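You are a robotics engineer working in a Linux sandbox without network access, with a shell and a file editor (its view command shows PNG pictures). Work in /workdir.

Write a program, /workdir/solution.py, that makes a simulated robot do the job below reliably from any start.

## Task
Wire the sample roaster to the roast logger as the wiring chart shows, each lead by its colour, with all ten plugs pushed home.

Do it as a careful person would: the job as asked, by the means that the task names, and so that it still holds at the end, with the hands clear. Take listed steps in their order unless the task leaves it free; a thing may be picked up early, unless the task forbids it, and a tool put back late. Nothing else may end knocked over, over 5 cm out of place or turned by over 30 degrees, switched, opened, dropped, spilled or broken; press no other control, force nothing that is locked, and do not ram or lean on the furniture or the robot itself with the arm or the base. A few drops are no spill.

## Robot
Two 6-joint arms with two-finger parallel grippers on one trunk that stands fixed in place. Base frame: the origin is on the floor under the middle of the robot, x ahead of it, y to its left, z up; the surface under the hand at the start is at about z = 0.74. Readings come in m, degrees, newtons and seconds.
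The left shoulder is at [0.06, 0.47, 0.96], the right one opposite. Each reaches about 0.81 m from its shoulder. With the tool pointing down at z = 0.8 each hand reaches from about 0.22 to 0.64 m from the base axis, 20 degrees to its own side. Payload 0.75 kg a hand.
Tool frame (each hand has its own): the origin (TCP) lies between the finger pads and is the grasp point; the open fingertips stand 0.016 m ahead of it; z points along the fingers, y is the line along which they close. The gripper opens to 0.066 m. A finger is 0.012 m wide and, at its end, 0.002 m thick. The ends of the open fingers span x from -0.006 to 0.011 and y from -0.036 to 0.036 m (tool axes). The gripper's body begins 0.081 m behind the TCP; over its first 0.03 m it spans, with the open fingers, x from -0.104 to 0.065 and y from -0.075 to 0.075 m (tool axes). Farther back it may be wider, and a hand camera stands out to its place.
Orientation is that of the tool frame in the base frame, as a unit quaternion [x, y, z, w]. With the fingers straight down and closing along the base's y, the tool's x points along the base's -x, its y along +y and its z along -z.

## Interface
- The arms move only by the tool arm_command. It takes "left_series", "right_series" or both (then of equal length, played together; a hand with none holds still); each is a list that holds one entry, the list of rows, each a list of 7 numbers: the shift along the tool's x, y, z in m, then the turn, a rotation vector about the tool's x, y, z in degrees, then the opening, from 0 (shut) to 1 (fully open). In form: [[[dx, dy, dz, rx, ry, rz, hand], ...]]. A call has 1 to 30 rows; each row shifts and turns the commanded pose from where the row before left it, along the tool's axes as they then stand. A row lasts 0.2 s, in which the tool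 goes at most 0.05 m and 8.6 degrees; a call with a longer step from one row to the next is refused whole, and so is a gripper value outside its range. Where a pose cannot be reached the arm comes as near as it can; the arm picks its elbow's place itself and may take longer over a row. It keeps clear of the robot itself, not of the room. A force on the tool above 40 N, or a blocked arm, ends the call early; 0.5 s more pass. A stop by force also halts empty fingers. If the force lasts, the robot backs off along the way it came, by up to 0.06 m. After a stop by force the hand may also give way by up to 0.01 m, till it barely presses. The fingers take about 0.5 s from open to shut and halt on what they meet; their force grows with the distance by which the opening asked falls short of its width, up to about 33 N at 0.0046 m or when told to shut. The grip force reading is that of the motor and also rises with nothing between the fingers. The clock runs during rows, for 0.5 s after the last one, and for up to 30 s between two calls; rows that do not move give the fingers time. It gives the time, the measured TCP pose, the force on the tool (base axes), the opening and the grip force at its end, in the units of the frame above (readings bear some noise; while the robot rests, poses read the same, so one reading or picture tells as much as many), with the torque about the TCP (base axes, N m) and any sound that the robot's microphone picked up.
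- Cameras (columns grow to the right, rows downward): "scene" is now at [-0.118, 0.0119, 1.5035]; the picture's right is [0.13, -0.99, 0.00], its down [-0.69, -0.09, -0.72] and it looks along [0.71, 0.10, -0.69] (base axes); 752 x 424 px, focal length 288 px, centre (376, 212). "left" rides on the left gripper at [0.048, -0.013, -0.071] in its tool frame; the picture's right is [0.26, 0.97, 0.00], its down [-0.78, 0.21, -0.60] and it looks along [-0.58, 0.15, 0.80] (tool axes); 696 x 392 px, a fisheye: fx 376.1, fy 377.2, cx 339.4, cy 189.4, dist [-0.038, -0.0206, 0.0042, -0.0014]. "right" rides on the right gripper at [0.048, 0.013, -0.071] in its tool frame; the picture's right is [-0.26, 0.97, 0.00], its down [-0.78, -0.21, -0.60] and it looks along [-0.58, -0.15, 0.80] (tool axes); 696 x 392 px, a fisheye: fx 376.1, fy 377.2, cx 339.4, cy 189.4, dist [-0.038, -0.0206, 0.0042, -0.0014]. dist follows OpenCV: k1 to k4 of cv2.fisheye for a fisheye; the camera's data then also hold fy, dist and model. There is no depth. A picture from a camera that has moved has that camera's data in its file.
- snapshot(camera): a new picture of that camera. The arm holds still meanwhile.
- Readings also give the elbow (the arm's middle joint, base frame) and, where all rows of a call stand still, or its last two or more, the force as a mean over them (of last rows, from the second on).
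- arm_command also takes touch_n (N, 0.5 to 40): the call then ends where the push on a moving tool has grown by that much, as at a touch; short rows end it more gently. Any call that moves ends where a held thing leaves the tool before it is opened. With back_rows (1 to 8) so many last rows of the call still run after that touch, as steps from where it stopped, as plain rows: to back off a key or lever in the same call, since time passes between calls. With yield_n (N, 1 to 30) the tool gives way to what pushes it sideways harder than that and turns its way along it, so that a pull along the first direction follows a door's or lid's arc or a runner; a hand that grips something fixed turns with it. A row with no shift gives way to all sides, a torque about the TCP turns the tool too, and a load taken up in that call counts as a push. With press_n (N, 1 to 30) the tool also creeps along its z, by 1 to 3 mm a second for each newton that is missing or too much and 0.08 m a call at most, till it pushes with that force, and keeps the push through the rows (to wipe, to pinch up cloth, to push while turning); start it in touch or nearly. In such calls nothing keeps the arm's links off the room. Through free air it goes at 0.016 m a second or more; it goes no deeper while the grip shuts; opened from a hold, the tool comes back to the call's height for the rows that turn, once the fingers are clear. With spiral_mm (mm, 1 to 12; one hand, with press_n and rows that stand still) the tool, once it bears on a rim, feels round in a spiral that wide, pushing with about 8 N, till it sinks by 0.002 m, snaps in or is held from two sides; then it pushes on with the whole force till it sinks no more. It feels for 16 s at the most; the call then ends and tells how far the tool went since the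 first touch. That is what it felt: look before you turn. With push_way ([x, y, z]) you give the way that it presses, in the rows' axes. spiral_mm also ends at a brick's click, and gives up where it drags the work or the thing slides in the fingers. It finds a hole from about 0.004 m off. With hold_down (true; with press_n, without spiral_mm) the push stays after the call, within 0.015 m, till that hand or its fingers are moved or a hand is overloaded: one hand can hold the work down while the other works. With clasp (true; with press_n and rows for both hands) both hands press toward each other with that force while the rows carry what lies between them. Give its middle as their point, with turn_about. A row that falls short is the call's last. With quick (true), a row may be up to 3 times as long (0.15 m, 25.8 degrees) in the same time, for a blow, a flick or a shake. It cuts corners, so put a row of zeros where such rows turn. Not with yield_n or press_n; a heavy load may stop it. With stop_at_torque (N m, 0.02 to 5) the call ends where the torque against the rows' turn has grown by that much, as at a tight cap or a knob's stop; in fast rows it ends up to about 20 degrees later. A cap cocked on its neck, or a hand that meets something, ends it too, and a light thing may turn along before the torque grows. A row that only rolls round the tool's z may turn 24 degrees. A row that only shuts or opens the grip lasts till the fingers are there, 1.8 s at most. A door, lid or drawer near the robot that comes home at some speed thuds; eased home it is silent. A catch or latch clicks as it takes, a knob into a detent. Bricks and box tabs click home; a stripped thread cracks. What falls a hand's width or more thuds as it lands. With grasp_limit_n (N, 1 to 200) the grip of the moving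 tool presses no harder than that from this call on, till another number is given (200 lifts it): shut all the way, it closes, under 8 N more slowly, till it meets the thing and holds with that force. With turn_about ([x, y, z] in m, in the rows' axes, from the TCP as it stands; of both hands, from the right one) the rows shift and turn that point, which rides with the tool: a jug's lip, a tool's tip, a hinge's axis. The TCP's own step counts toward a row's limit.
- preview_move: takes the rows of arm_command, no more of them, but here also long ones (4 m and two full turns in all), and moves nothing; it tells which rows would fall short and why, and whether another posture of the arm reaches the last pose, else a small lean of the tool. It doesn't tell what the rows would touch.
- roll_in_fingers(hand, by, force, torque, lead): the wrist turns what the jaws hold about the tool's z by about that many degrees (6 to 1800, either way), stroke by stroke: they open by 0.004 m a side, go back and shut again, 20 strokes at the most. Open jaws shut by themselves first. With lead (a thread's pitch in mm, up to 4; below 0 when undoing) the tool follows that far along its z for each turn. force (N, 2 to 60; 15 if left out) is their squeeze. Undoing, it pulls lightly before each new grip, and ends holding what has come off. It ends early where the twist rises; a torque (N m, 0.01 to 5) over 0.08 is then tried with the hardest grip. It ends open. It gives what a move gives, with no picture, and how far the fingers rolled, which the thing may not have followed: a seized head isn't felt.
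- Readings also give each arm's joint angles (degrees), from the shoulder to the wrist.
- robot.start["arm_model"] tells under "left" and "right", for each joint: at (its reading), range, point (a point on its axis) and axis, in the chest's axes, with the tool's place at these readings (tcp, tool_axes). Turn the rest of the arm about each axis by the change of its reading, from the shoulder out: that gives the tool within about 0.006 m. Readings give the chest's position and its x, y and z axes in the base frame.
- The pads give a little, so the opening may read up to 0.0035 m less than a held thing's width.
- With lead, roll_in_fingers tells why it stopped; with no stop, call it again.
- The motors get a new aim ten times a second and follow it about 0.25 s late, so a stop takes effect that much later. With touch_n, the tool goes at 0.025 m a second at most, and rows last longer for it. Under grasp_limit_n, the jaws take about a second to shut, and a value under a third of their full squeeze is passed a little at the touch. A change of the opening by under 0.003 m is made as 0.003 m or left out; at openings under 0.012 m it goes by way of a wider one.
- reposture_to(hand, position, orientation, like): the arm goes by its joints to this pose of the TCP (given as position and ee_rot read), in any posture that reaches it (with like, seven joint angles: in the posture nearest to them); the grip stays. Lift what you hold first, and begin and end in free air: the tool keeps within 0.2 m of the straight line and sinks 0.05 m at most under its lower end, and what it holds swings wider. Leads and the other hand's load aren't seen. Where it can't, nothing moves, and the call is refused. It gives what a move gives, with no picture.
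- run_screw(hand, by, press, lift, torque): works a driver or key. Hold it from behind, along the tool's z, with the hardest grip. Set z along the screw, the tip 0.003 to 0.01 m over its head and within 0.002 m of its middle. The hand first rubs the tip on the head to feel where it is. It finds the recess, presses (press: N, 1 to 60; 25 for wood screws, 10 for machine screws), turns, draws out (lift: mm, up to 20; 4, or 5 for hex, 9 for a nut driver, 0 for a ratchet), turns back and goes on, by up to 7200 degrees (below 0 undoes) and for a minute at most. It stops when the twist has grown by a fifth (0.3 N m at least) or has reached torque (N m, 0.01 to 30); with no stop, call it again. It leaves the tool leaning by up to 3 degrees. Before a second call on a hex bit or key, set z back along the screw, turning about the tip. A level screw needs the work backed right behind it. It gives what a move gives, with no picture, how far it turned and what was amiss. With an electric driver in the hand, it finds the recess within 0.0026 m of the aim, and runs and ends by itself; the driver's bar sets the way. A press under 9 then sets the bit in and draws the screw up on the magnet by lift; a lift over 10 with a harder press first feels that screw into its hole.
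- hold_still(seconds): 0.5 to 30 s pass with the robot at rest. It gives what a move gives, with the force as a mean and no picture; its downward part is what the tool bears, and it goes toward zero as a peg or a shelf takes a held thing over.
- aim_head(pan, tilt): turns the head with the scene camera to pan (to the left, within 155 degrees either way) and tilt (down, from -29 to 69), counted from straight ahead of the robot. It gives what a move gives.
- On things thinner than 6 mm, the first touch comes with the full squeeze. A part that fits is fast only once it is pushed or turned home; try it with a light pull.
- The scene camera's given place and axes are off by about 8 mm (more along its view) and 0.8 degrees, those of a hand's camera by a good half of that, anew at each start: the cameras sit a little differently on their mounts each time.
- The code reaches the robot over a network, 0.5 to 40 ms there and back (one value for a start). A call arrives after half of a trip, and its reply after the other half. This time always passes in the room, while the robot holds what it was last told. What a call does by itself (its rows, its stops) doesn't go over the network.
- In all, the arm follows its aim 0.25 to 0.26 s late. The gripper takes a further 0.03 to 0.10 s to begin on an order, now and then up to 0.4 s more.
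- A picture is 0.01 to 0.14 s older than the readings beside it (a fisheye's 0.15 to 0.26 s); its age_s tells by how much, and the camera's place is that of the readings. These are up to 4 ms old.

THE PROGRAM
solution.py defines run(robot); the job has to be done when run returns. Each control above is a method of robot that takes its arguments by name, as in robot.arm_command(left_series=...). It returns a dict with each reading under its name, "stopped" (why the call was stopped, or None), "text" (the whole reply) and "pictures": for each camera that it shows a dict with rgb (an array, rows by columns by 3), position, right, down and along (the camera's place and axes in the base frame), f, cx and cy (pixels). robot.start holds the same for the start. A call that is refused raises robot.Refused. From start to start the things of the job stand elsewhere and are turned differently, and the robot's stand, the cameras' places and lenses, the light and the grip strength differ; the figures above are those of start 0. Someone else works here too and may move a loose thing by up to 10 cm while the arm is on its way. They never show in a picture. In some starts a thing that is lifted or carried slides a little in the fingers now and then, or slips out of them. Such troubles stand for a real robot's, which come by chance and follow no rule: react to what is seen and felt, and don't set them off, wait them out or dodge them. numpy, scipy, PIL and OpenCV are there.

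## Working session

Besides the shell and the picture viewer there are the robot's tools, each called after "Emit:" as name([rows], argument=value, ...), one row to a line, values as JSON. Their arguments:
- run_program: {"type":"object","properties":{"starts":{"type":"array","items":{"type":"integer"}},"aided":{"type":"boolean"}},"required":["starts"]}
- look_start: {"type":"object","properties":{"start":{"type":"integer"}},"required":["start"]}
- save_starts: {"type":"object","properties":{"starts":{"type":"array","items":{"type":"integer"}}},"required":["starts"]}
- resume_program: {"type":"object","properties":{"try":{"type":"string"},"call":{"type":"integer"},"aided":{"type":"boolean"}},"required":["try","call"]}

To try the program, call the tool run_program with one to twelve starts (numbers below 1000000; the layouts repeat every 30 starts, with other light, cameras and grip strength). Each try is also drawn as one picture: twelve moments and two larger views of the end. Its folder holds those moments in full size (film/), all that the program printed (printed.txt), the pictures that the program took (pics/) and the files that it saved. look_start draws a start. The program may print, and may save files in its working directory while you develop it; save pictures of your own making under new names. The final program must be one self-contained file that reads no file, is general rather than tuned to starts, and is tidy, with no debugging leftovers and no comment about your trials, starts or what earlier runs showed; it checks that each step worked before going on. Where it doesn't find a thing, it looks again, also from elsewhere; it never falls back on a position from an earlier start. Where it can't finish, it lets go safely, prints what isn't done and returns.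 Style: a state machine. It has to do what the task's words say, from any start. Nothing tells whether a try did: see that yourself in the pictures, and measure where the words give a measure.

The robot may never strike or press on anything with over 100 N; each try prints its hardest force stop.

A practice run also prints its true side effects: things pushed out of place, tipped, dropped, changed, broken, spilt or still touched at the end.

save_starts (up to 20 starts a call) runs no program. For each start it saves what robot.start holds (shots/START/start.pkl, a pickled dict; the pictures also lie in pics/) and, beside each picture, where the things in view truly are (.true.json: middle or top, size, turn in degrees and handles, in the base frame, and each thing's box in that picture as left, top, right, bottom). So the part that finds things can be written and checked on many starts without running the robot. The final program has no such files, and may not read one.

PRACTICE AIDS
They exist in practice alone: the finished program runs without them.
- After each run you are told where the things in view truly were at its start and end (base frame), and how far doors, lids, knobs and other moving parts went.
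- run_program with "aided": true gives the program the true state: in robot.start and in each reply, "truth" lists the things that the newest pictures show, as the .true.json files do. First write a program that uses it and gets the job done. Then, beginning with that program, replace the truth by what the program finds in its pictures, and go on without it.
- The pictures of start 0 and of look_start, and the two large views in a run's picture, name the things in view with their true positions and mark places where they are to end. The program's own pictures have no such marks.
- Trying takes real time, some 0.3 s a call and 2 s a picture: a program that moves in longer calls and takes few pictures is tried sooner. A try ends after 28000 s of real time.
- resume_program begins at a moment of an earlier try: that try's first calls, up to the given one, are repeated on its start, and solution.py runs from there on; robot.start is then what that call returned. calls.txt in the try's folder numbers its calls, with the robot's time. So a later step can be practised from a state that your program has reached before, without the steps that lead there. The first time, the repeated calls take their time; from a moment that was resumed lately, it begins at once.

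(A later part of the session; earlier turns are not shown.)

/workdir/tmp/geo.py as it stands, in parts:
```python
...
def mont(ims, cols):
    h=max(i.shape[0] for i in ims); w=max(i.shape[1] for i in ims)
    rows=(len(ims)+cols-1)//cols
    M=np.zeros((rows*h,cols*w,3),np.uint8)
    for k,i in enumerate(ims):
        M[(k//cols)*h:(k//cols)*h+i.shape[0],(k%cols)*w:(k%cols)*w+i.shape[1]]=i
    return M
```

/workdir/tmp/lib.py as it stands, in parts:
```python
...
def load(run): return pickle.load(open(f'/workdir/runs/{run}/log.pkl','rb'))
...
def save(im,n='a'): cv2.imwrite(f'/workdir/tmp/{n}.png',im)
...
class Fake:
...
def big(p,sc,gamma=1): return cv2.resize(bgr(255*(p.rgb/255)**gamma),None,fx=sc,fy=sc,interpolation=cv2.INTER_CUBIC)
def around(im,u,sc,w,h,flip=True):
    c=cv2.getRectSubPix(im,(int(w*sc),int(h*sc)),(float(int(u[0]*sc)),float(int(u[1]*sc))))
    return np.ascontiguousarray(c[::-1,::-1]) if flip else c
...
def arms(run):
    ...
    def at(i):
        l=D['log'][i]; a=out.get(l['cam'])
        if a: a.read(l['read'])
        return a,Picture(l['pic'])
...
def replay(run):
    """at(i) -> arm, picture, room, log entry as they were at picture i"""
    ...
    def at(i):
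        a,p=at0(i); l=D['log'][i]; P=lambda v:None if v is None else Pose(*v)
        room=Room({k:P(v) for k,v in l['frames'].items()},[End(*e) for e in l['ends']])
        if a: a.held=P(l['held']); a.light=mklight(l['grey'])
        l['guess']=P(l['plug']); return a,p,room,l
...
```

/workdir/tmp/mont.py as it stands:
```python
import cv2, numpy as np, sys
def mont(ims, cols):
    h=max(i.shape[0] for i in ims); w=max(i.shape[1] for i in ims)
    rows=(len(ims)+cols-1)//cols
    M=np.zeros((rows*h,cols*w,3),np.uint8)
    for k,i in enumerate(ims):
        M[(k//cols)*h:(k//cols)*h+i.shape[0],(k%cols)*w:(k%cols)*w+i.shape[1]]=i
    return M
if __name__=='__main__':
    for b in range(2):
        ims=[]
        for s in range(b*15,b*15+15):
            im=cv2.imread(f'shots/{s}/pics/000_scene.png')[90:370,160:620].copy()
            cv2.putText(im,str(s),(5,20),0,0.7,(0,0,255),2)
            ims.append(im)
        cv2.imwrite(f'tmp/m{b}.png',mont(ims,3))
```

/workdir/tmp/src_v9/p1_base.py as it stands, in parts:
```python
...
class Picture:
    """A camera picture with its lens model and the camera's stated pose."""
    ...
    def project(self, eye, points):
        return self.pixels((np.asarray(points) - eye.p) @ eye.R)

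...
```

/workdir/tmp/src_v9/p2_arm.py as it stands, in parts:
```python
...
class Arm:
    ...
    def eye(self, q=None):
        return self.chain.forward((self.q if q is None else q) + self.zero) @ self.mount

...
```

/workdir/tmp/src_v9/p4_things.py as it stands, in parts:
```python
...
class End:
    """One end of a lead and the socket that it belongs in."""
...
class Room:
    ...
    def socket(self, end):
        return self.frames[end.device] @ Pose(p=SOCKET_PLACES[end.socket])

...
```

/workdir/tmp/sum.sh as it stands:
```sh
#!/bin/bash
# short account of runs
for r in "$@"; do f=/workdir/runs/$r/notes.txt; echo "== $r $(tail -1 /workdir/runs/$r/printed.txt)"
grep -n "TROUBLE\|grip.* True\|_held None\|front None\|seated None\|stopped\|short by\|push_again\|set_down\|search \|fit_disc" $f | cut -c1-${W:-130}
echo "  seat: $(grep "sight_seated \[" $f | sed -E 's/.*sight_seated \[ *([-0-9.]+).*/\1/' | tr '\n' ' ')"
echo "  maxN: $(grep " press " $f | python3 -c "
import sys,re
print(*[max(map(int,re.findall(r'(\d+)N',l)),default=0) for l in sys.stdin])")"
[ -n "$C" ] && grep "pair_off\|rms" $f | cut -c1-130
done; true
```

Emit:
run_program(starts=[1000,1006,1012,1013,1014,1015,1016,1017,1018,1019,1020,1021])

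```text
start 1000: the program ran to its end; ended at 1050 s after 817 calls; force stops 0; side effects: none; picture: runs/052_start1000/film.png
truly, at the start (base frame, m): yellow lead middle [0.292, 0.069, 0.743]; yellow plug middle [0.319, 0.371, 0.747], turned -6.0 degrees; yellow plug middle [0.261, -0.232, 0.747], turned -14.0 degrees; green lead middle [0.395, 0.03, 0.744]; green plug middle [0.424, 0.315, 0.747], turned 23.0 degrees; green plug middle [0.338, -0.259, 0.747], turned -9.0 degrees; white lead middle [0.464, 0.006, 0.743]; white plug middle [0.503, 0.306, 0.747], turned -7.0 degrees; white plug middle [0.425, -0.295, 0.747], turned -7.0 degrees; blue lead middle [0.25, 0.136, 0.743]; blue plug middle [0.243, 0.437, 0.747], turned 2.0 degrees; blue plug middle [0.256, -0.165, 0.747], turned 0.0 degrees; red lead middle [0.394, 0.102, 0.743]; red plug middle [0.381, 0.399, 0.747], turned 3.0 degrees; red plug middle [0.406, -0.195, 0.747], turned -2.0 degrees
truly, at the end (base frame, m): yellow lead middle [0.393, 0.209, 0.759]; yellow plug middle [0.524, 0.395, 0.785], turned -90.0 degrees; yellow plug middle [0.524, 0.035, 0.785], turned 90.0 degrees; green lead middle [0.394, 0.17, 0.759]; green plug middle [0.524, 0.345, 0.785], turned -90.0 degrees; green plug middle [0.524, -0.015, 0.785], turned 90.0 degrees; white lead middle [0.391, 0.153, 0.756]; white plug middle [0.524, 0.295, 0.785], turned -90.0 degrees; white plug middle [0.524, 0.085, 0.785], turned 90.0 degrees; blue lead middle [0.392, 0.071, 0.761]; blue plug middle [0.522, 0.245, 0.785], turned -90.0 degrees; blue plug middle [0.522, -0.115, 0.785], turned 90.0 degrees; red lead middle [0.38, 0.065, 0.756]; red plug middle [0.522, 0.195, 0.785], turned -90.0 degrees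; red plug middle [0.522, -0.065, 0.785], turned 90.0 degrees; new ring burr middle [0.376, -0.45, 0.751], turned -90.0 degrees
All ten plugs are home.
{'pecks': 11, 'snaps': 10, 'relays': 2, 'troubles': 0, 'again': 2}

start 1006: the program ran to its end; ended at 921 s after 712 calls; force stops 0; side effects: none; picture: runs/052_start1006/film.png
truly, at the start (base frame, m): yellow lead middle [0.381, 0.114, 0.743]; yellow plug middle [0.393, 0.417, 0.747], turned -2.0 degrees; yellow plug middle [0.369, -0.188, 0.747], turned -2.0 degrees; green lead middle [0.474, -0.065, 0.743]; green plug middle [0.453, 0.237, 0.747], turned 4.0 degrees; green plug middle [0.495, -0.367, 0.747], turned 4.0 degrees; white lead middle [0.477, 0.15, 0.743]; white plug middle [0.46, 0.453, 0.747], turned 3.0 degrees; white plug middle [0.495, -0.152, 0.747], turned 3.0 degrees; blue lead middle [0.25, -0.021, 0.743]; blue plug middle [0.242, 0.279, 0.747], turned 2.0 degrees; blue plug middle [0.259, -0.322, 0.747], turned 2.0 degrees; red lead middle [0.345, -0.039, 0.743]; red plug middle [0.378, 0.26, 0.747], turned -6.0 degrees; red plug middle [0.312, -0.338, 0.747], turned -6.0 degrees
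truly, at the end (base frame, m): yellow lead middle [0.394, 0.121, 0.757]; yellow plug middle [0.524, 0.295, 0.785], turned -90.0 degrees; yellow plug middle [0.524, -0.065, 0.785], turned 90.0 degrees; green lead middle [0.48, 0.092, 0.771]; green plug middle [0.524, 0.245, 0.785], turned -90.0 degrees; green plug middle [0.524, -0.115, 0.785], turned 90.0 degrees; white lead middle [0.487, 0.081, 0.756]; white plug middle [0.524, 0.195, 0.785], turned -90.0 degrees; white plug middle [0.524, -0.015, 0.785], turned -90.0 degrees; blue lead middle [0.392, -0.03, 0.76]; blue plug middle [0.522, 0.145, 0.785], turned -90.0 degrees; blue plug middle [0.522, -0.215, 0.785], turned 90.0 degrees; red lead middle [0.379, -0.042, 0.756]; red plug middle [0.522, 0.095, 0.785], turned -90.0 degrees; red plug middle [0.522, -0.165, 0.785], turned 90.0 degrees; new ring burr middle [0.376, -0.55, 0.751], turned -90.0 degrees
grasp: the right arm was stopped: stopped in row 3 (right hand): the held thing left the tool; the commanded pose is now the measured one
All ten plugs are home.
{'pecks': 10, 'snaps': 10, 'relays': 1, 'troubles': 1, 'again': 0}

start 1012: the program ran to its end; ended at 974 s after 741 calls; force stops 1, the hardest at 40 N; side effects: none; picture: runs/052_start1012/film.png
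truly, at the start (base frame, m): yellow lead middle [0.406, 0.22, 0.743]; yellow plug middle [0.395, 0.522, 0.747], turned 3.0 degrees; yellow plug middle [0.418, -0.082, 0.747], turned 1.0 degrees; green lead middle [0.516, 0.172, 0.743]; green plug middle [0.531, 0.475, 0.747], turned -3.0 degrees; green plug middle [0.502, -0.131, 0.747], turned -3.0 degrees; white lead middle [0.359, 0.049, 0.743]; white plug middle [0.367, 0.352, 0.747], turned -2.0 degrees; white plug middle [0.351, -0.254, 0.747], turned -2.0 degrees; blue lead middle [0.262, 0.118, 0.743]; blue plug middle [0.234, 0.418, 0.747], turned 5.0 degrees; blue plug middle [0.29, -0.181, 0.747], turned 5.0 degrees; red lead middle [0.399, 0.133, 0.744]; red plug middle [0.43, 0.416, 0.747], turned 18.0 degrees; red plug middle [0.386, -0.16, 0.747], turned 3.0 degrees
truly, at the end (base frame, m): yellow lead middle [0.392, 0.171, 0.758]; yellow plug middle [0.524, 0.345, 0.785], turned -90.0 degrees; yellow plug middle [0.524, -0.015, 0.785], turned 90.0 degrees; green lead middle [0.398, 0.138, 0.759]; green plug middle [0.524, 0.295, 0.785], turned -90.0 degrees; green plug middle [0.524, -0.065, 0.785], turned -90.0 degrees; white lead middle [0.376, 0.121, 0.759]; white plug middle [0.524, 0.245, 0.785], turned -90.0 degrees; white plug middle [0.524, 0.035, 0.785], turned 90.0 degrees; blue lead middle [0.392, 0.02, 0.761]; blue plug middle [0.522, 0.195, 0.785], turned -90.0 degrees; blue plug middle [0.522, -0.165, 0.785], turned 90.0 degrees; red lead middle [0.381, 0.039, 0.758]; red plug middle [0.522, 0.145, 0.785], turned -90.0 degrees; red plug middle [0.522, -0.115, 0.785], turned 90.0 degrees; new ring burr middle [0.376, -0.5, 0.751], turned -90.0 degrees
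All ten plugs are home.
{'pecks': 11, 'snaps': 10, 'relays': 1, 'troubles': 0, 'again': 1}

start 1013: the program ran to its end; ended at 989 s after 763 calls; force stops 0; side effects: none; picture: runs/052_start1013/film.png
truly, at the start (base frame, m): yellow lead middle [0.386, 0.263, 0.743]; yellow plug middle [0.404, 0.557, 0.747], turned -19.0 degrees; yellow plug middle [0.375, -0.033, 0.747], turned -10.0 degrees; green lead middle [0.444, 0.026, 0.743]; green plug middle [0.494, 0.325, 0.747], turned -9.0 degrees; green plug middle [0.394, -0.273, 0.747], turned -9.0 degrees; white lead middle [0.392, 0.233, 0.743]; white plug middle [0.354, 0.532, 0.747], turned 3.0 degrees; white plug middle [0.445, -0.064, 0.747], turned 9.0 degrees; blue lead middle [0.284, 0.213, 0.743]; blue plug middle [0.299, 0.513, 0.747], turned -3.0 degrees; blue plug middle [0.269, -0.087, 0.747], turned -3.0 degrees; red lead middle [0.359, 0.088, 0.744]; red plug middle [0.438, 0.375, 0.747], turned -11.0 degrees; red plug middle [0.303, -0.205, 0.747], turned -12.0 degrees
truly, at the end (base frame, m): yellow lead middle [0.393, 0.219, 0.759]; yellow plug middle [0.524, 0.395, 0.785], turned -90.0 degrees; yellow plug middle [0.524, 0.036, 0.785], turned 89.0 degrees; green lead middle [0.401, 0.148, 0.756]; green plug middle [0.524, 0.345, 0.785], turned -90.0 degrees; green plug middle [0.524, -0.015, 0.785], turned 90.0 degrees; white lead middle [0.379, 0.217, 0.757]; white plug middle [0.524, 0.295, 0.785], turned -90.0 degrees; white plug middle [0.524, 0.085, 0.785], turned 89.0 degrees; blue lead middle [0.392, 0.07, 0.761]; blue plug middle [0.522, 0.245, 0.785], turned -90.0 degrees; blue plug middle [0.522, -0.115, 0.785], turned 90.0 degrees; red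 lead middle [0.379, 0.056, 0.757]; red plug middle [0.522, 0.195, 0.785], turned -90.0 degrees; red plug middle [0.522, -0.065, 0.785], turned 90.0 degrees; new ring burr middle [0.376, -0.45, 0.751], turned -90.0 degrees
locate: the white plug for socket 3 of the roaster is not where it seemed to be
All ten plugs are home.
{'pecks': 10, 'snaps': 10, 'relays': 1, 'troubles': 1, 'again': 1}

start 1014: the program ran to its end; ended at 933 s after 733 calls; force stops 0; side effects: none; picture: runs/052_start1014/film.png
truly, at the start (base frame, m): yellow lead middle [0.445, -0.131, 0.743]; yellow plug middle [0.422, 0.161, 0.747], turned 24.0 degrees; yellow plug middle [0.416, -0.431, 0.747], turned -7.0 degrees; green lead middle [0.485, 0.049, 0.743]; green plug middle [0.463, 0.351, 0.747], turned 4.0 degrees; green plug middle [0.505, -0.254, 0.747], turned 4.0 degrees; white lead middle [0.415, -0.026, 0.744]; white plug middle [0.361, 0.265, 0.747], turned -3.0 degrees; white plug middle [0.481, -0.315, 0.747], turned -2.0 degrees; blue lead middle [0.287, -0.042, 0.743]; blue plug middle [0.28, 0.259, 0.747], turned 1.0 degrees; blue plug middle [0.294, -0.343, 0.747], turned 1.0 degrees; red lead middle [0.399, -0.039, 0.743]; red plug middle [0.419, 0.252, 0.747], turned 12.0 degrees; red plug middle [0.39, -0.336, 0.747], turned -2.0 degrees
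truly, at the end (base frame, m): yellow lead middle [0.393, 0.062, 0.757]; yellow plug middle [0.524, 0.245, 0.785], turned -90.0 degrees; yellow plug middle [0.524, -0.115, 0.785], turned 90.0 degrees; green lead middle [0.427, 0.041, 0.756]; green plug middle [0.524, 0.195, 0.785], turned -90.0 degrees; green plug middle [0.524, -0.165, 0.785], turned 90.0 degrees; white lead middle [0.373, 0.03, 0.758]; white plug middle [0.524, 0.145, 0.785], turned -89.0 degrees; white plug middle [0.524, -0.065, 0.785], turned 90.0 degrees; blue lead middle [0.391, -0.08, 0.762]; blue plug middle [0.522, 0.095, 0.785], turned -90.0 degrees; blue plug middle [0.522, -0.265, 0.785], turned 90.0 degrees; red lead middle [0.394, -0.089, 0.755]; red plug middle [0.522, 0.045, 0.785], turned -90.0 degrees; red plug middle [0.522, -0.215, 0.785], turned 90.0 degrees; new ring burr middle [0.376, -0.6, 0.751], turned -90.0 degrees
All ten plugs are home.
{'pecks': 10, 'snaps': 10, 'relays': 1, 'troubles': 0, 'again': 1}

start 1015: the program ran to its end; ended at 931 s after 747 calls; force stops 0; side effects: none; picture: runs/052_start1015/film.png
truly, at the start (base frame, m): yellow lead middle [0.289, -0.125, 0.744]; yellow plug middle [0.312, 0.167, 0.747], turned 15.0 degrees; yellow plug middle [0.265, -0.42, 0.747], turned 7.0 degrees; green lead middle [0.46, 0.006, 0.744]; green plug middle [0.445, 0.306, 0.747], turned 2.0 degrees; green plug middle [0.461, -0.296, 0.747], turned 2.0 degrees; white lead middle [0.488, -0.092, 0.743]; white plug middle [0.474, 0.209, 0.747], turned -1.0 degrees; white plug middle [0.502, -0.392, 0.747], turned 8.0 degrees; blue lead middle [0.288, -0.102, 0.743]; blue plug middle [0.267, 0.196, 0.747], turned 2.0 degrees; blue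 plug middle [0.315, -0.4, 0.747], turned 4.0 degrees; red lead middle [0.488, -0.125, 0.744]; red plug middle [0.413, 0.166, 0.747], turned 15.0 degrees; red plug middle [0.547, -0.418, 0.747], turned 16.0 degrees
truly, at the end (base frame, m): yellow lead middle [0.392, 0.015, 0.758]; yellow plug middle [0.524, 0.195, 0.785], turned -90.0 degrees; yellow plug middle [0.524, -0.165, 0.785], turned 90.0 degrees; green lead middle [0.398, -0.014, 0.757]; green plug middle [0.524, 0.145, 0.785], turned -90.0 degrees; green plug middle [0.524, -0.215, 0.785], turned 90.0 degrees; white lead middle [0.417, -0.048, 0.758]; white plug middle [0.524, 0.095, 0.785], turned -90.0 degrees; white plug middle [0.524, -0.115, 0.785], turned 90.0 degrees; blue lead middle [0.392, -0.132, 0.76]; blue plug middle [0.522, 0.045, 0.785], turned -90.0 degrees; blue plug middle [0.522, -0.315, 0.785], turned 90.0 degrees; red lead middle [0.429, -0.154, 0.759]; red plug middle [0.522, -0.005, 0.785], turned -90.0 degrees; red plug middle [0.522, -0.265, 0.785], turned 90.0 degrees; new ring burr middle [0.376, -0.65, 0.751], turned -90.0 degrees
All ten plugs are home.
{'pecks': 10, 'snaps': 10, 'relays': 0, 'troubles': 0, 'again': 3}

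start 1016: the program ran to its end; ended at 964 s after 759 calls; force stops 2, the hardest at 40 N; side effects: none; picture: runs/052_start1016/film.png
truly, at the start (base frame, m): yellow lead middle [0.39, 0.148, 0.743]; yellow plug middle [0.36, 0.449, 0.747], turned 6.0 degrees; yellow plug middle [0.419, -0.154, 0.747], turned 6.0 degrees; green lead middle [0.46, -0.044, 0.744]; green plug middle [0.5, 0.255, 0.747], turned 2.0 degrees; green plug middle [0.408, -0.342, 0.747], turned -9.0 degrees; white lead middle [0.468, 0.054, 0.743]; white plug middle [0.439, 0.353, 0.747], turned 2.0 degrees; white plug middle [0.507, -0.243, 0.747], turned 5.0 degrees; blue lead middle [0.32, -0.015, 0.743]; blue plug middle [0.292, 0.284, 0.747], turned 5.0 degrees; blue plug middle [0.347, -0.314, 0.747], turned 5.0 degrees; red lead middle [0.477, 0.123, 0.743]; red plug middle [0.453, 0.42, 0.747], turned 1.0 degrees; red plug middle [0.476, -0.172, 0.747], turned -8.0 degrees
truly, at the end (base frame, m): yellow lead middle [0.393, 0.118, 0.757]; yellow plug middle [0.524, 0.295, 0.785], turned -90.0 degrees; yellow plug middle [0.524, -0.065, 0.785], turned 90.0 degrees; green lead middle [0.408, 0.041, 0.758]; green plug middle [0.524, 0.245, 0.785], turned -90.0 degrees; green plug middle [0.524, -0.115, 0.785], turned 91.0 degrees; white lead middle [0.426, 0.095, 0.759]; white plug middle [0.524, 0.195, 0.785], turned -90.0 degrees; white plug middle [0.524, -0.015, 0.785], turned 90.0 degrees; blue lead middle [0.393, -0.026, 0.758]; blue plug middle [0.522, 0.145, 0.785], turned -90.0 degrees; blue plug middle [0.522, -0.215, 0.785], turned 90.0 degrees; red lead middle [0.45, 0.018, 0.76]; red plug middle [0.522, 0.095, 0.785], turned -90.0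 degrees; red plug middle [0.522, -0.165, 0.785], turned 90.0 degrees; new ring burr middle [0.376, -0.55, 0.751], turned -90.0 degrees
All ten plugs are home.
{'pecks': 12, 'snaps': 10, 'relays': 0, 'troubles': 0, 'again': 2}

start 1017: the program ran to its end; ended at 957 s after 761 calls; force stops 0; side effects: none; picture: runs/052_start1017/film.png
truly, at the start (base frame, m): yellow lead middle [0.357, -0.041, 0.743]; yellow plug middle [0.302, 0.257, 0.747], turned 11.0 degrees; yellow plug middle [0.412, -0.339, 0.747], turned 10.0 degrees; green lead middle [0.448, 0.097, 0.744]; green plug middle [0.454, 0.4, 0.747], turned 1.0 degrees; green plug middle [0.425, -0.205, 0.747], turned -7.0 degrees; white lead middle [0.285, -0.021, 0.743]; white plug middle [0.235, 0.278, 0.747], turned 10.0 degrees; white plug middle [0.336, -0.32, 0.747], turned 10.0 degrees; blue lead middle [0.307, 0.038, 0.744]; blue plug middle [0.334, 0.337, 0.747], turned -5.0 degrees; blue plug middle [0.279, -0.261, 0.747], turned -3.0 degrees; red lead middle [0.451, -0.068, 0.743]; red plug middle [0.457, 0.232, 0.75], turned -8.0 degrees; red plug middle [0.46, -0.368, 0.747], turned -1.0 degrees
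truly, at the end (base frame, m): yellow lead middle [0.394, 0.109, 0.759]; yellow plug middle [0.524, 0.295, 0.785], turned -90.0 degrees; yellow plug middle [0.524, -0.065, 0.785], turned 90.0 degrees; green lead middle [0.404, 0.09, 0.755]; green plug middle [0.524, 0.245, 0.785], turned -90.0 degrees; green plug middle [0.524, -0.115, 0.785], turned 90.0 degrees; white lead middle [0.378, 0.062, 0.759]; white plug middle [0.524, 0.195, 0.785], turned -90.0 degrees; white plug middle [0.524, -0.015, 0.785], turned 91.0 degrees; blue lead middle [0.394, -0.017, 0.762]; blue plug middle [0.522, 0.145, 0.785], turned -90.0 degrees; blue plug middle [0.522, -0.215, 0.785], turned 90.0 degrees; red lead middle [0.38, -0.041, 0.756]; red plug middle [0.522, 0.095, 0.785], turned -90.0 degrees; red plug middle [0.522, -0.165, 0.785], turned 90.0 degrees; new ring burr middle [0.376, -0.55, 0.751], turned -90.0 degrees
All ten plugs are home.
{'pecks': 10, 'snaps': 10, 'relays': 0, 'troubles': 0, 'again': 4}

start 1018: the program ran to its end; ended at 1027 s after 827 calls; force stops 1, the hardest at 40 N; side effects: none; picture: runs/052_start1018/film.png
truly, at the start (base frame, m): yellow lead middle [0.329, 0.048, 0.743]; yellow plug middle [0.338, 0.351, 0.747], turned -2.0 degrees; yellow plug middle [0.319, -0.255, 0.747], turned -2.0 degrees; green lead middle [0.504, 0.111, 0.743]; green plug middle [0.508, 0.413, 0.747], turned -1.0 degrees; green plug middle [0.501, -0.192, 0.747], turned -1.0 degrees; white lead middle [0.449, 0.073, 0.743]; white plug middle [0.469, 0.375, 0.747], turned -4.0 degrees; white plug middle [0.428, -0.23, 0.747], turned -4.0 degrees; blue lead middle [0.304, 0.153, 0.743]; blue plug middle [0.341, 0.451, 0.747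], turned -7.0 degrees; blue plug middle [0.267, -0.146, 0.747], turned -7.0 degrees; red lead middle [0.439, 0.201, 0.743]; red plug middle [0.497, 0.496, 0.747], turned -10.0 degrees; red plug middle [0.38, -0.094, 0.747], turned -11.0 degrees
truly, at the end (base frame, m): yellow lead middle [0.393, 0.202, 0.759]; yellow plug middle [0.524, 0.395, 0.785], turned -90.0 degrees; yellow plug middle [0.524, 0.035, 0.785], turned 90.0 degrees; green lead middle [0.447, 0.175, 0.755]; green plug middle [0.524, 0.345, 0.785], turned -90.0 degrees; green plug middle [0.524, -0.015, 0.785], turned 91.0 degrees; white lead middle [0.39, 0.167, 0.758]; white plug middle [0.524, 0.295, 0.785], turned -90.0 degrees; white plug middle [0.524, 0.085, 0.785], turned 90.0 degrees; blue lead middle [0.392, 0.072, 0.76]; blue plug middle [0.522, 0.245, 0.785], turned -90.0 degrees; blue plug middle [0.522, -0.115, 0.785], turned 90.0 degrees; red lead middle [0.413, 0.092, 0.758]; red plug middle [0.521, 0.195, 0.786], turned -90.0 degrees; red plug middle [0.522, -0.065, 0.785], turned -99.0 degrees; new ring burr middle [0.376, -0.45, 0.751], turned -90.0 degrees
All ten plugs are home.
{'pecks': 13, 'snaps': 10, 'relays': 1, 'troubles': 0, 'again': 1}

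start 1019: the program ran to its end; ended at 842 s after 650 calls; force stops 0; side effects: none; picture: runs/052_start1019/film.png
truly, at the start (base frame, m): yellow lead middle [0.417, 0.061, 0.743]; yellow plug middle [0.36, 0.358, 0.747], turned 11.0 degrees; yellow plug middle [0.475, -0.237, 0.747], turned 11.0 degrees; green lead middle [0.501, -0.16, 0.743]; green plug middle [0.495, 0.143, 0.747], turned 1.0 degrees; green plug middle [0.508, -0.463, 0.747], turned 1.0 degrees; white lead middle [0.314, -0.121, 0.743]; white plug middle [0.289, 0.181, 0.747], turned 2.0 degrees; white plug middle [0.346, -0.421, 0.747], turned 7.0 degrees; blue lead middle [0.283, -0.009, 0.743]; blue plug middle [0.268, 0.288, 0.747], turned 1.0 degrees; blue plug middle [0.299, -0.306, 0.747], turned 11.0 degrees; red lead middle [0.404, -0.057, 0.743]; red plug middle [0.333, 0.236, 0.747], turned 14.0 degrees; red plug middle [0.475, -0.349, 0.747], turned 14.0 degrees
truly, at the end (base frame, m): yellow lead middle [0.398, 0.026, 0.756]; yellow plug middle [0.524, 0.195, 0.785], turned -90.0 degrees; yellow plug middle [0.524, -0.165, 0.785], turned 90.0 degrees; green lead middle [0.479, -0.066, 0.754]; green plug middle [0.524, 0.145, 0.785], turned -90.0 degrees; green plug middle [0.524, -0.215, 0.785], turned 90.0 degrees; white lead middle [0.428, -0.096, 0.769]; white plug middle [0.524, 0.095, 0.785], turned -89.0 degrees; white plug middle [0.524, -0.115, 0.785], turned 90.0 degrees; blue lead middle [0.428, -0.088, 0.766]; blue plug middle [0.522, 0.045, 0.785], turned -91.0 degrees; blue plug middle [0.522, -0.315, 0.785], turned 90.0 degrees; red lead middle [0.379, -0.137, 0.755]; red plug middle [0.522, -0.005, 0.785], turned -90.0 degrees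; red plug middle [0.522, -0.265, 0.785], turned 90.0 degrees; new ring burr middle [0.376, -0.65, 0.751], turned -90.0 degrees
All ten plugs are home.
{'pecks': 10, 'snaps': 10, 'relays': 0, 'troubles': 0, 'again': 0}

start 1020: the program ran to its end; ended at 1045 s after 823 calls; force stops 2, the hardest at 40 N; side effects: none; picture: runs/052_start1020/film.png
truly, at the start (base frame, m): yellow lead middle [0.346, 0.24, 0.743]; yellow plug middle [0.366, 0.542, 0.747], turned -4.0 degrees; yellow plug middle [0.326, -0.062, 0.747], turned -4.0 degrees; green lead middle [0.491, 0.148, 0.743]; green plug middle [0.513, 0.45, 0.747], turned -4.0 degrees; green plug middle [0.471, -0.154, 0.747], turned 1.0 degrees; white lead middle [0.294, 0.078, 0.743]; white plug middle [0.288, 0.377, 0.747], turned -3.0 degrees; white plug middle [0.301, -0.221, 0.747], turned -1.0 degrees; blue lead middle [0.289, 0.075, 0.744]; blue plug middle [0.33, 0.371, 0.747], turned -8.0 degrees; blue plug middle [0.246, -0.22, 0.747], turned -7.0 degrees; red lead middle [0.45, 0.22, 0.743]; red plug middle [0.412, 0.519, 0.747], turned 7.0 degrees; red plug middle [0.492, -0.078, 0.747], turned 11.0 degrees
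truly, at the end (base frame, m): yellow lead middle [0.394, 0.203, 0.758]; yellow plug middle [0.524, 0.395, 0.785], turned -90.0 degrees; yellow plug middle [0.524, 0.035, 0.785], turned 90.0 degrees; green lead middle [0.397, 0.175, 0.756]; green plug middle [0.524, 0.345, 0.785], turned -90.0 degrees; green plug middle [0.524, -0.015, 0.785], turned 90.0 degrees; white lead middle [0.376, 0.172, 0.758]; white plug middle [0.524, 0.295, 0.785], turned -90.0 degrees; white plug middle [0.524, 0.085, 0.785], turned 90.0 degrees; blue lead middle [0.391, 0.071, 0.759]; blue plug middle [0.522, 0.245, 0.785], turned -90.0 degrees; blue plug middle [0.522, -0.115, 0.785], turned 90.0 degrees; red lead middle [0.392, 0.109, 0.759]; red plug middle [0.522, 0.195, 0.785], turned -90.0 degrees; red plug middle [0.522, -0.065, 0.785], turned 89.0 degrees; new ring burr middle [0.376, -0.45, 0.751], turned -90.0 degrees
All ten plugs are home.
{'pecks': 13, 'snaps': 10, 'relays': 0, 'troubles': 0, 'again': 3}

start 1021: the program ran to its end; ended at 910 s after 711 calls; force stops 0; side effects: none; picture: runs/052_start1021/film.png
truly, at the start (base frame, m): yellow lead middle [0.361, 0.034, 0.743]; yellow plug middle [0.356, 0.337, 0.747], turned 1.0 degrees; yellow plug middle [0.367, -0.269, 0.747], turned 1.0 degrees; green lead middle [0.408, -0.168, 0.743]; green plug middle [0.376, 0.133, 0.747], turned 6.0 degrees; green plug middle [0.44, -0.469, 0.747], turned 6.0 degrees; white lead middle [0.305, -0.062, 0.743]; white plug middle [0.32, 0.24, 0.747], turned -3.0 degrees; white plug middle [0.29, -0.365, 0.747], turned -3.0 degrees; blue lead middle [0.257, 0.01, 0.743]; blue plug middle [0.277, 0.31, 0.747], turned -4.0 degrees; blue plug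 middle [0.238, -0.29, 0.747], turned -4.0 degrees; red lead middle [0.45, -0.119, 0.743]; red plug middle [0.412, 0.179, 0.747], turned 7.0 degrees; red plug middle [0.487, -0.417, 0.747], turned 7.0 degrees
truly, at the end (base frame, m): yellow lead middle [0.344, 0.017, 0.758]; yellow plug middle [0.474, 0.195, 0.785], turned -90.0 degrees; yellow plug middle [0.474, -0.165, 0.785], turned 90.0 degrees; green lead middle [0.346, -0.04, 0.757]; green plug middle [0.474, 0.145, 0.785], turned -90.0 degrees; green plug middle [0.474, -0.215, 0.785], turned 90.0 degrees; white lead middle [0.325, -0.027, 0.758]; white plug middle [0.474, 0.095, 0.785], turned -90.0 degrees; white plug middle [0.474, -0.115, 0.785], turned 90.0 degrees; blue lead middle [0.341, -0.13, 0.762]; blue plug middle [0.472, 0.045, 0.785], turned -90.0 degrees; blue plug middle [0.472, -0.315, 0.785], turned 90.0 degrees; red lead middle [0.333, -0.161, 0.756]; red plug middle [0.472, -0.005, 0.785], turned -90.0 degrees; red plug middle [0.472, -0.265, 0.785], turned 90.0 degrees; new ring burr middle [0.326, -0.65, 0.751], turned -90.0 degrees
All ten plugs are home.
{'pecks': 10, 'snaps': 10, 'relays': 0, 'troubles': 0, 'again': 1}
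```

```bash
cd /workdir && W=110 tmp/sum.sh 052_start1018 052_start1000 052_start1006 && grep -n -A6 "red plug for socket 5 of the roaster" runs/052_start1018/notes.txt | cut -c1-420 | head -90
```

```text
== 052_start1018 {'pecks': 13, 'snaps': 10, 'relays': 1, 'troubles': 0, 'again': 1}
131:    grip right True 32 0 0.025 0.0 0.0 0
136:366 set_down the white plug for socket 1 of the logger
156:      TEXT 443 ['stopped in row 2 (left hand): the force on the tool passed its limit at 40 N (the reading
162:448 push_again the white plug for socket 1 of the logger
  seat: -12.9 -14.1 -14.2 -13.5 -14. -19.5 -13.8 -13.7 -13.4 -13.5 -13.5 -13.4 -14.5 -14.7 -14. -14.3 -13.9 -13.5 -13.4 -13.6 -13.3 
  maxN: 34 27 23 29 26 40 39 33 36 28 32 36 31
== 052_start1000 {'pecks': 11, 'snaps': 10, 'relays': 2, 'troubles': 0, 'again': 2}
35:114 push_again the red plug for socket 5 of the roaster
66:193 push_again the blue plug for socket 4 of the roaster
78:    grip left True 32 -6 0.025 0.0 0.0 0
83:234 set_down the green plug for socket 2 of the roaster
159:    grip right True 32 0 0.025 0.0 0.0 0
164:442 set_down the white plug for socket 1 of the logger
  seat: -13.9 -13.4 -14.7 -14.3 -14.4 -13.8 -12.7 -13.7 -13.9 -13.8 -13.8 -13.1 -14.1 -14.6 -14.4 -14. -13.5 -13.6 -13.6 -13.2 -13.5 -13. 
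  maxN: 28 33 27 31 25 26 26 16 38 29 37 31 33
== 052_start1006 {'pecks': 10, 'snaps': 10, 'relays': 1, 'troubles': 1, 'again': 0}
181:      TEXT 474 ['stopped in row 3 (right hand): the held thing left the tool; the commanded pose is now th
182:  TROUBLE the right arm was stopped: stopped in row 3 (right hand): the held thing left the tool; the comm
188:    grip right True 20 24 0.012 0.027 0.0 0
194:499 set_down the green plug for socket 3 of the logger
  seat: -13.5 -14.3 -14.1 -13.8 -14.5 -13.5 -13.5 -13.4 -13.4 -13.3 -13.8 -13.9 -14.6 -14.4 -14. -13.6 -13.7 -13. -13.7 -13.6 
  maxN: 27 34 31 20 24 34 32 25 26 26
13:    -> the red plug for socket 5 of the roaster [508.  502.8 747. ] [ 0.  0. 75.]
14:58 locate the red plug for socket 5 of the roaster
15-     seek_plug [501.4 494.  746.5] [-1.3  2.1 78.5] #26 1.00 1.00 1.00 1.00 0.00 0.05
16-    grip left False 26 -18 0.025 0.0 0.0 0
17:60 grasp the red plug for socket 5 of the roaster
18-     sight_plug [501.5 494.2 746. ] [-1.4  2.6 78.9] #27 1.00 1.00
19-     creep 9: (-2.2 0.0 0.1) (-0.9 0.2 -0.0) (-0.7 -0.2 -0.1) #27
20-     close_on 0.0129 [ 2.4  2.7 12.8] [-161.7  -26.1  179.5] #27
21:74 carry the red plug for socket 5 of the roaster
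22-     sight_held [-0.   0.4 13.5] [-179.6  -23.3 -179.9] #28 0.97
23:76 line_up the red plug for socket 5 of the roaster
24-     creep 12: (-17.0 -0.6 0.5) (-15.1 -0.5 0.1) (-13.4 -1.0 0.2) #28
25-     sight_held [-0.2  0.5 13.9] [-180.   -22.5 -179.7] #29 1.00
26-     sight_front [540.8 294.5 783.1] #29 1.00
27:91 insert the red plug for socket 5 of the roaster
28-     creep 11: (-9.1 -0.9 0.3) (-7.4 0.7 -1.0) (-5.7 0.3 0.7) (-4.0 0.1 -0.1) (-2.3 0.8 0.3) (-1.2 0.0 0.5) (0.9 0.4 0.1) (1.6 -0.2 -0.6) (1.7 -0.5 0.2) (1.7 -0.5 0.2) #29
29-      TEXT 106 ['heard: snap']
30-     press 5: (3.8 -0.4 0.3 16N) (6.3 -0.5 0.4 19N) (7.4 -0.5 -0.0 28N) (11.2 -0.4 -0.2 32N) (11.2 -0.5 -0.2 34N) q [ 38.  41.  82. -29.  48.  58.] #29
31:107 release the red plug for socket 5 of the roaster
32:110 check the red plug for socket 5 of the roaster
33-     sight_front [541.  294.3 782.9] #30 1.00
34-     sight_seated [-12.9   0.6  -0.1] [8.7 1.4 0.5] #30 1.00 1.00 0.99 0.99 0.47 0.47
35:112 survey the red plug for socket 5 of the roaster
36-    -> the blue plug for socket 4 of the roaster [346. 457. 747.] [ 0.  0. 80.]
37-114 locate the blue plug for socket 4 of the roaster
38-     seek_plug [346.  450.7 746.5] [ 2.4  2.  84.2] #32 1.00 1.00 1.00 1.00
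39-    grip left False 32 0 0.025 0.0 0.0 0
40-116 grasp the blue plug for socket 4 of the roaster
41-     sight_plug [345.6 450.6 746.5] [ 1.4  1.7 83.3] #33 1.00 1.00
--
292:804 check the red plug for socket 5 of the roaster
293-     sight_front [541.1 293.9 783.3] #95 0.93
294-     sight_seated [-13.4   0.7  -0. ] [7.2 1.3 0.1] #95 1.00 1.00 0.99 0.99 0.43 0.43
295:807 survey the red plug for socket 5 of the roaster
296-807 check the blue plug for socket 4 of the roaster
297-     sight_front [541.7 294.3 782.8] #96 0.98
298-     sight_seated [-14.5   0.3   0.1] [8.  0.1 0.3] #96 0.96 0.96 0.96 0.96 0.50 0.50
299-809 survey the blue plug for socket 4 of the roaster
300-809 check the white plug for socket 3 of the roaster
301-     sight_front [541.8 294.3 782.6] #97 0.97
```

View /workdir/runs/052_start1018/film.png

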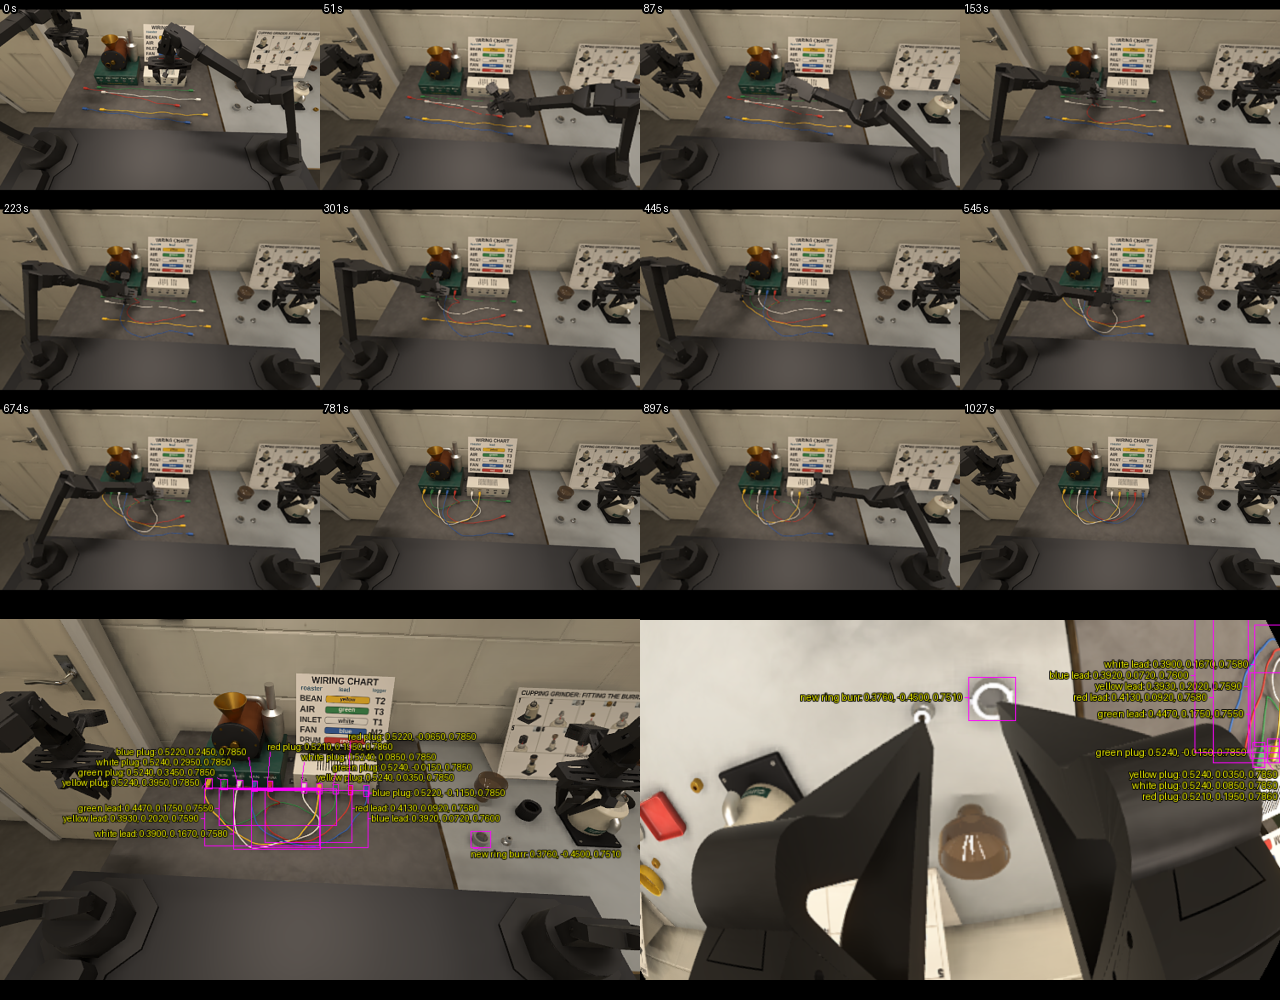

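```bash
cd /workdir && cat > tmp/an84.py <<'E'
from lib import *
run=sys.argv[1]; D,A,at=arms(run) if False else (None,None,None)
L=load(run)['log']; ims=[]
for i in map(int,sys.argv[2].split(',')):
    e=L[i]; p=Picture(e['pic']); im=big(p,4,0.7)
    ims.append(around(im,np.array([float(v) for v in sys.argv[3].split(',')]),4,130,110))
save(mont(ims,2))
E
sed -n 30,60p tmp/lib.py; cat tmp/seat2.py | head -40
```

```text
    def at(i):
        l=D['log'][i]; a=out.get(l['cam'])
        if a: a.read(l['read'])
        return a,Picture(l['pic'])
    return D,at,{k:Pose(*v) for k,v in F.items()},Pose(*E)
def replay(run):
    """at(i) -> arm, picture, room, log entry as they were at picture i"""
    D,at0,F,E=arms(run)
    def at(i):
        a,p=at0(i); l=D['log'][i]; P=lambda v:None if v is None else Pose(*v)
        room=Room({k:P(v) for k,v in l['frames'].items()},[End(*e) for e in l['ends']])
        if a: a.held=P(l['held']); a.light=mklight(l['grey'])
        l['guess']=P(l['plug']); return a,p,room,l
    return D,at,E

def mklight(g):
    if g is None: return None
    L=Light.__new__(Light); L.grey,L.ceiling=g if isinstance(g,tuple) else (g,(250 if g.max()>80 else 98)/g.max()); return L
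import sys,re,collections,numpy as np
R=collections.defaultdict(list)
for r in sys.argv[1:]:
    first={}; key=None; front=None
    for l in open(f'{r}/notes.txt'):
        m=re.match(r'\d+ (\w+) the (\w+) plug for socket \d of the (\w+)',l)
        if m:
            key=m[2][0]+m[3][0].upper()
            if m[1]=='release': first.pop(key,None)
        m=re.search(r'sight_front \[ *([-\d.]+) +([-\d.]+) +([-\d.]+)',l)
        if m: front=[float(v) for v in m.groups()]
        if 'sight_front None' in l: front=None
        m=re.search(r'sight_seated \[ *([-\d.]+) +([-\d.]+) +([-\d.]+) *\] \[ *([-\d.]+)',l)
        if m and front:
            x,roll=float(m[1]),float(m[4]); v=np.array([-x,-(x+front[0]),roll])
            if key in first: R[key].append((*(v-first[key]),r[5:]))
            else: first[key]=v
for k,v in sorted(R.items(),key=lambda i:i[0][::-1]):
    a=np.array([x[:3] for x in v]); print(k,len(a),'rel %.2f %.2f'%(np.median(a[:,0]),a[:,0].std()),'abs %.2f %.2f'%(np.median(a[:,1]),a[:,1].std()),'roll %.1f'%np.median(abs(a[:,2])), '>0.7: %.2f'%np.mean(a[:,0]>0.7))
    print('     ',' '.join('%s:%.1f/%.1f/%.0f'%(x[3],*x[:3]) for x in v if x[0]>0.7 or abs(x[2])>8))
```

```bash
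cd /workdir && cat > tmp/an84.py <<'E'
from lib import *
ims=[]
for spec in sys.argv[1:]:
    run,idx=spec.split(':'); D,at,E=replay(run)
    for i in map(int,idx.split(',')):
        a,p,room,l=at(i); end=End(*l['end']); u=p.project(a.eye(),room.socket(end)([-0.01,0,0]))
        ims.append(around(big(p,5,0.6),u,5,100,100))
save(mont(ims,2))
E
python3 tmp/an84.py 052_start1018:30,95; ls runs/052_start1018; grep -rn "red plug" runs/052_start1018/*.txt | grep -v notes | head -3 | cut -c1-200
```

```text
cal.pkl
calls.txt
film
film.png
log.pkl
notes.txt
pics
printed.txt
solution.py
```

View /workdir/tmp/a.png

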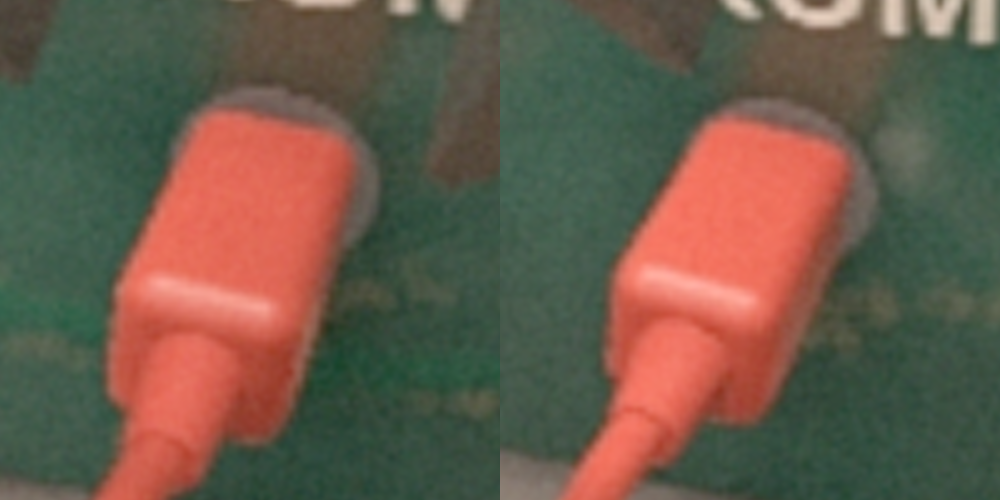

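```bash
cd /workdir && W=100 tmp/sum.sh 052_start1012 052_start1013 052_start1015 052_start1016 052_start1017 052_start1020; grep -B3 "push_again" runs/052_start1017/notes.txt runs/052_start1015/notes.txt | grep seated | cut -c1-140
```

```text
== 052_start1012 {'pecks': 11, 'snaps': 10, 'relays': 1, 'troubles': 0, 'again': 1}
131:    grip right True 32 0 0.025 0.0 0.0 0
136:366 set_down the white plug for socket 1 of the logger
202:      TEXT 542 ['stopped in row 2 (right hand): the force on the tool passed its limit at 40 N (
208:547 push_again the green plug for socket 3 of the logger
  seat: -13.4 -13.8 -14.1 -13.8 -14.3 -13.8 -13.5 -18. -13.6 -13.8 -13.4 -13.8 -14.5 -14.6 -14.6 -14.4 -13.5 -13.8 -13.5 -14. -13.3 
  maxN: 28 24 34 37 32 33 35 34 36 35 27
== 052_start1013 {'pecks': 10, 'snaps': 10, 'relays': 1, 'troubles': 1, 'again': 1}
36:114 search the blue plug for socket 4 of the roaster
66:    grip left True 26 -18 0.025 0.0 0.0 0
71:199 set_down the green plug for socket 2 of the roaster
75:214 search the white plug for socket 3 of the roaster
81:  TROUBLE the white plug for socket 3 of the roaster is not where it seemed to be w0.0246 #47
84:224 search the white plug for socket 3 of the roaster
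292:708 push_again the yellow plug for socket 1 of the roaster
  seat: -13.7 -14. -14.1 -13.7 -11.8 -13.8 -13.6 -13.4 -13.6 -13. -14. -14.5 -14.2 -14.1 -13. -12.2 -13.8 -13.5 -13.4 -13.5 -13. -13.8 -14.6 -14.3 -14.2 -12.6 -13.9 -13.6 -13.3 -13.6 -13.1 
  maxN: 27 29 24 27 23 30 35 33 30 27 30
== 052_start1015 {'pecks': 10, 'snaps': 10, 'relays': 0, 'troubles': 0, 'again': 3}
126:345 push_again the yellow plug for socket 1 of the roaster
255:660 push_again the red plug for socket 5 of the roaster
267:684 push_again the blue plug for socket 4 of the roaster
  seat: -13.7 -14.4 -14.6 -14.2 -14.6 -14.7 -13.5 -13.4 -13.5 -13.7 -13.4 -14.6 -14.1 -15.2 -15.2 -15. -14.5 -14.6 -13.7 -13.5 -13.7 -13.6 -13.1 -14.2 -15. -14.8 -14.4 -14.9 -13.2 -13.3 -13.6 -13.7 -13.4 
  maxN: 29 32 29 27 29 29 31 28 21 29 22 28 37
== 052_start1016 {'pecks': 12, 'snaps': 10, 'relays': 0, 'troubles': 0, 'again': 2}
97:      TEXT 272 ['stopped in row 2 (left hand): the force on the tool passed its limit at 40 N (th
103:277 push_again the green plug for socket 2 of the roaster
160:      TEXT 442 ['stopped in row 2 (right hand): the force on the tool passed its limit at 40 N (
166:447 push_again the white plug for socket 1 of the logger
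  seat: -13.6 -14.1 -14.3 -16.1 -13.8 -14.4 -19. -13.8 -13.2 -13.5 -13.5 -13.1 -14. -14.8 -14.6 -14.4 -14.6 -13. -13.4 -13.4 -13.4 -13.3 
  maxN: 31 22 24 38 29 24 36 30 31 32 25 30
== 052_start1017 {'pecks': 10, 'snaps': 10, 'relays': 0, 'troubles': 0, 'again': 4}
25:     sight_front None #24 0.38
247:633 push_again the red plug for socket 5 of the roaster
259:656 push_again the blue plug for socket 4 of the roaster
271:681 push_again the white plug for socket 3 of the roaster
283:704 push_again the green plug for socket 2 of the roaster
  seat: -13.2 -13.7 -13.5 -13.3 -13.9 -13.7 -13.2 -13.6 -13.4 -13. -14.2 -13.8 -14.5 -14.7 -14.4 -14.1 -14.2 -14. -14. -13.1 -13.3 -13.5 -13.7 -13.1 -13.9 -14.7 -14.6 -14. -14. -13.2 -13.5 -13.4 -13.7 -13. 
  maxN: 30 31 27 24 26 37 30 29 23 27 32 28 30 33
== 052_start1020 {'pecks': 13, 'snaps': 10, 'relays': 0, 'troubles': 0, 'again': 3}
144:      TEXT 404 ['stopped in row 2 (left hand): the force on the tool passed its limit at 40 N (t
150:409 push_again the white plug for socket 1 of the logger
207:      TEXT 572 ['stopped in row 2 (right hand): the force on the tool passed its limit at 40 N (
213:577 push_again the green plug for socket 3 of the logger
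247:      TEXT 686 ['stopped in row 2 (right hand): the held thing left the tool; the commanded pose
253:691 push_again the red plug for socket 4 of the logger
  seat: -13.7 -14.3 -14.2 -13.8 -14.1 -18.8 -12.9 -13.5 -18. -13.7 -19.4 -13.4 -13.3 -14.5 -14.6 -14.3 -14.2 -14. -13.5 -13.5 -13.8 -13.6 -13.2 
  maxN: 29 27 25 18 34 39 34 30 33 36 25 40 32
runs/052_start1017/notes.txt-     sight_seated [-14.2   0.3  -0.2] [1.  0.7 0.5] #80 1.00 1.00 1.00 1.00 0.75 0.75
runs/052_start1017/notes.txt-     sight_seated [-14.5   0.1  -0. ] [-0.5  0.2  0.2] #82 1.00 1.00 1.00 1.00 0.80 0.80
runs/052_start1017/notes.txt-     sight_seated [-14.4   0.2   0. ] [-0.5  0.2  0.2] #84 1.00 1.00 0.63
runs/052_start1017/notes.txt-     sight_seated [-14.2   0.1  -0.2] [ 6.9  0.9 -0.2] #86 0.96 0.96 0.97 0.97 0.48 0.48
runs/052_start1015/notes.txt-     sight_seated [-14.6   0.2  -0. ] [-0.5  0.3  0.5] #49 1.00 1.00 1.00 1.00 0.94 0.94
runs/052_start1015/notes.txt-     sight_seated [-14.6   0.4  -0. ] [-16.9  -0.1  -0.6] #81 1.00 1.00 1.00 1.00 0.94 0.94
runs/052_start1015/notes.txt-     sight_seated [-15.2   0.1   0.2] [-10.7  -0.3   0.1] #83 0.99 0.99 0.99 0.99 0.93 0.93
```

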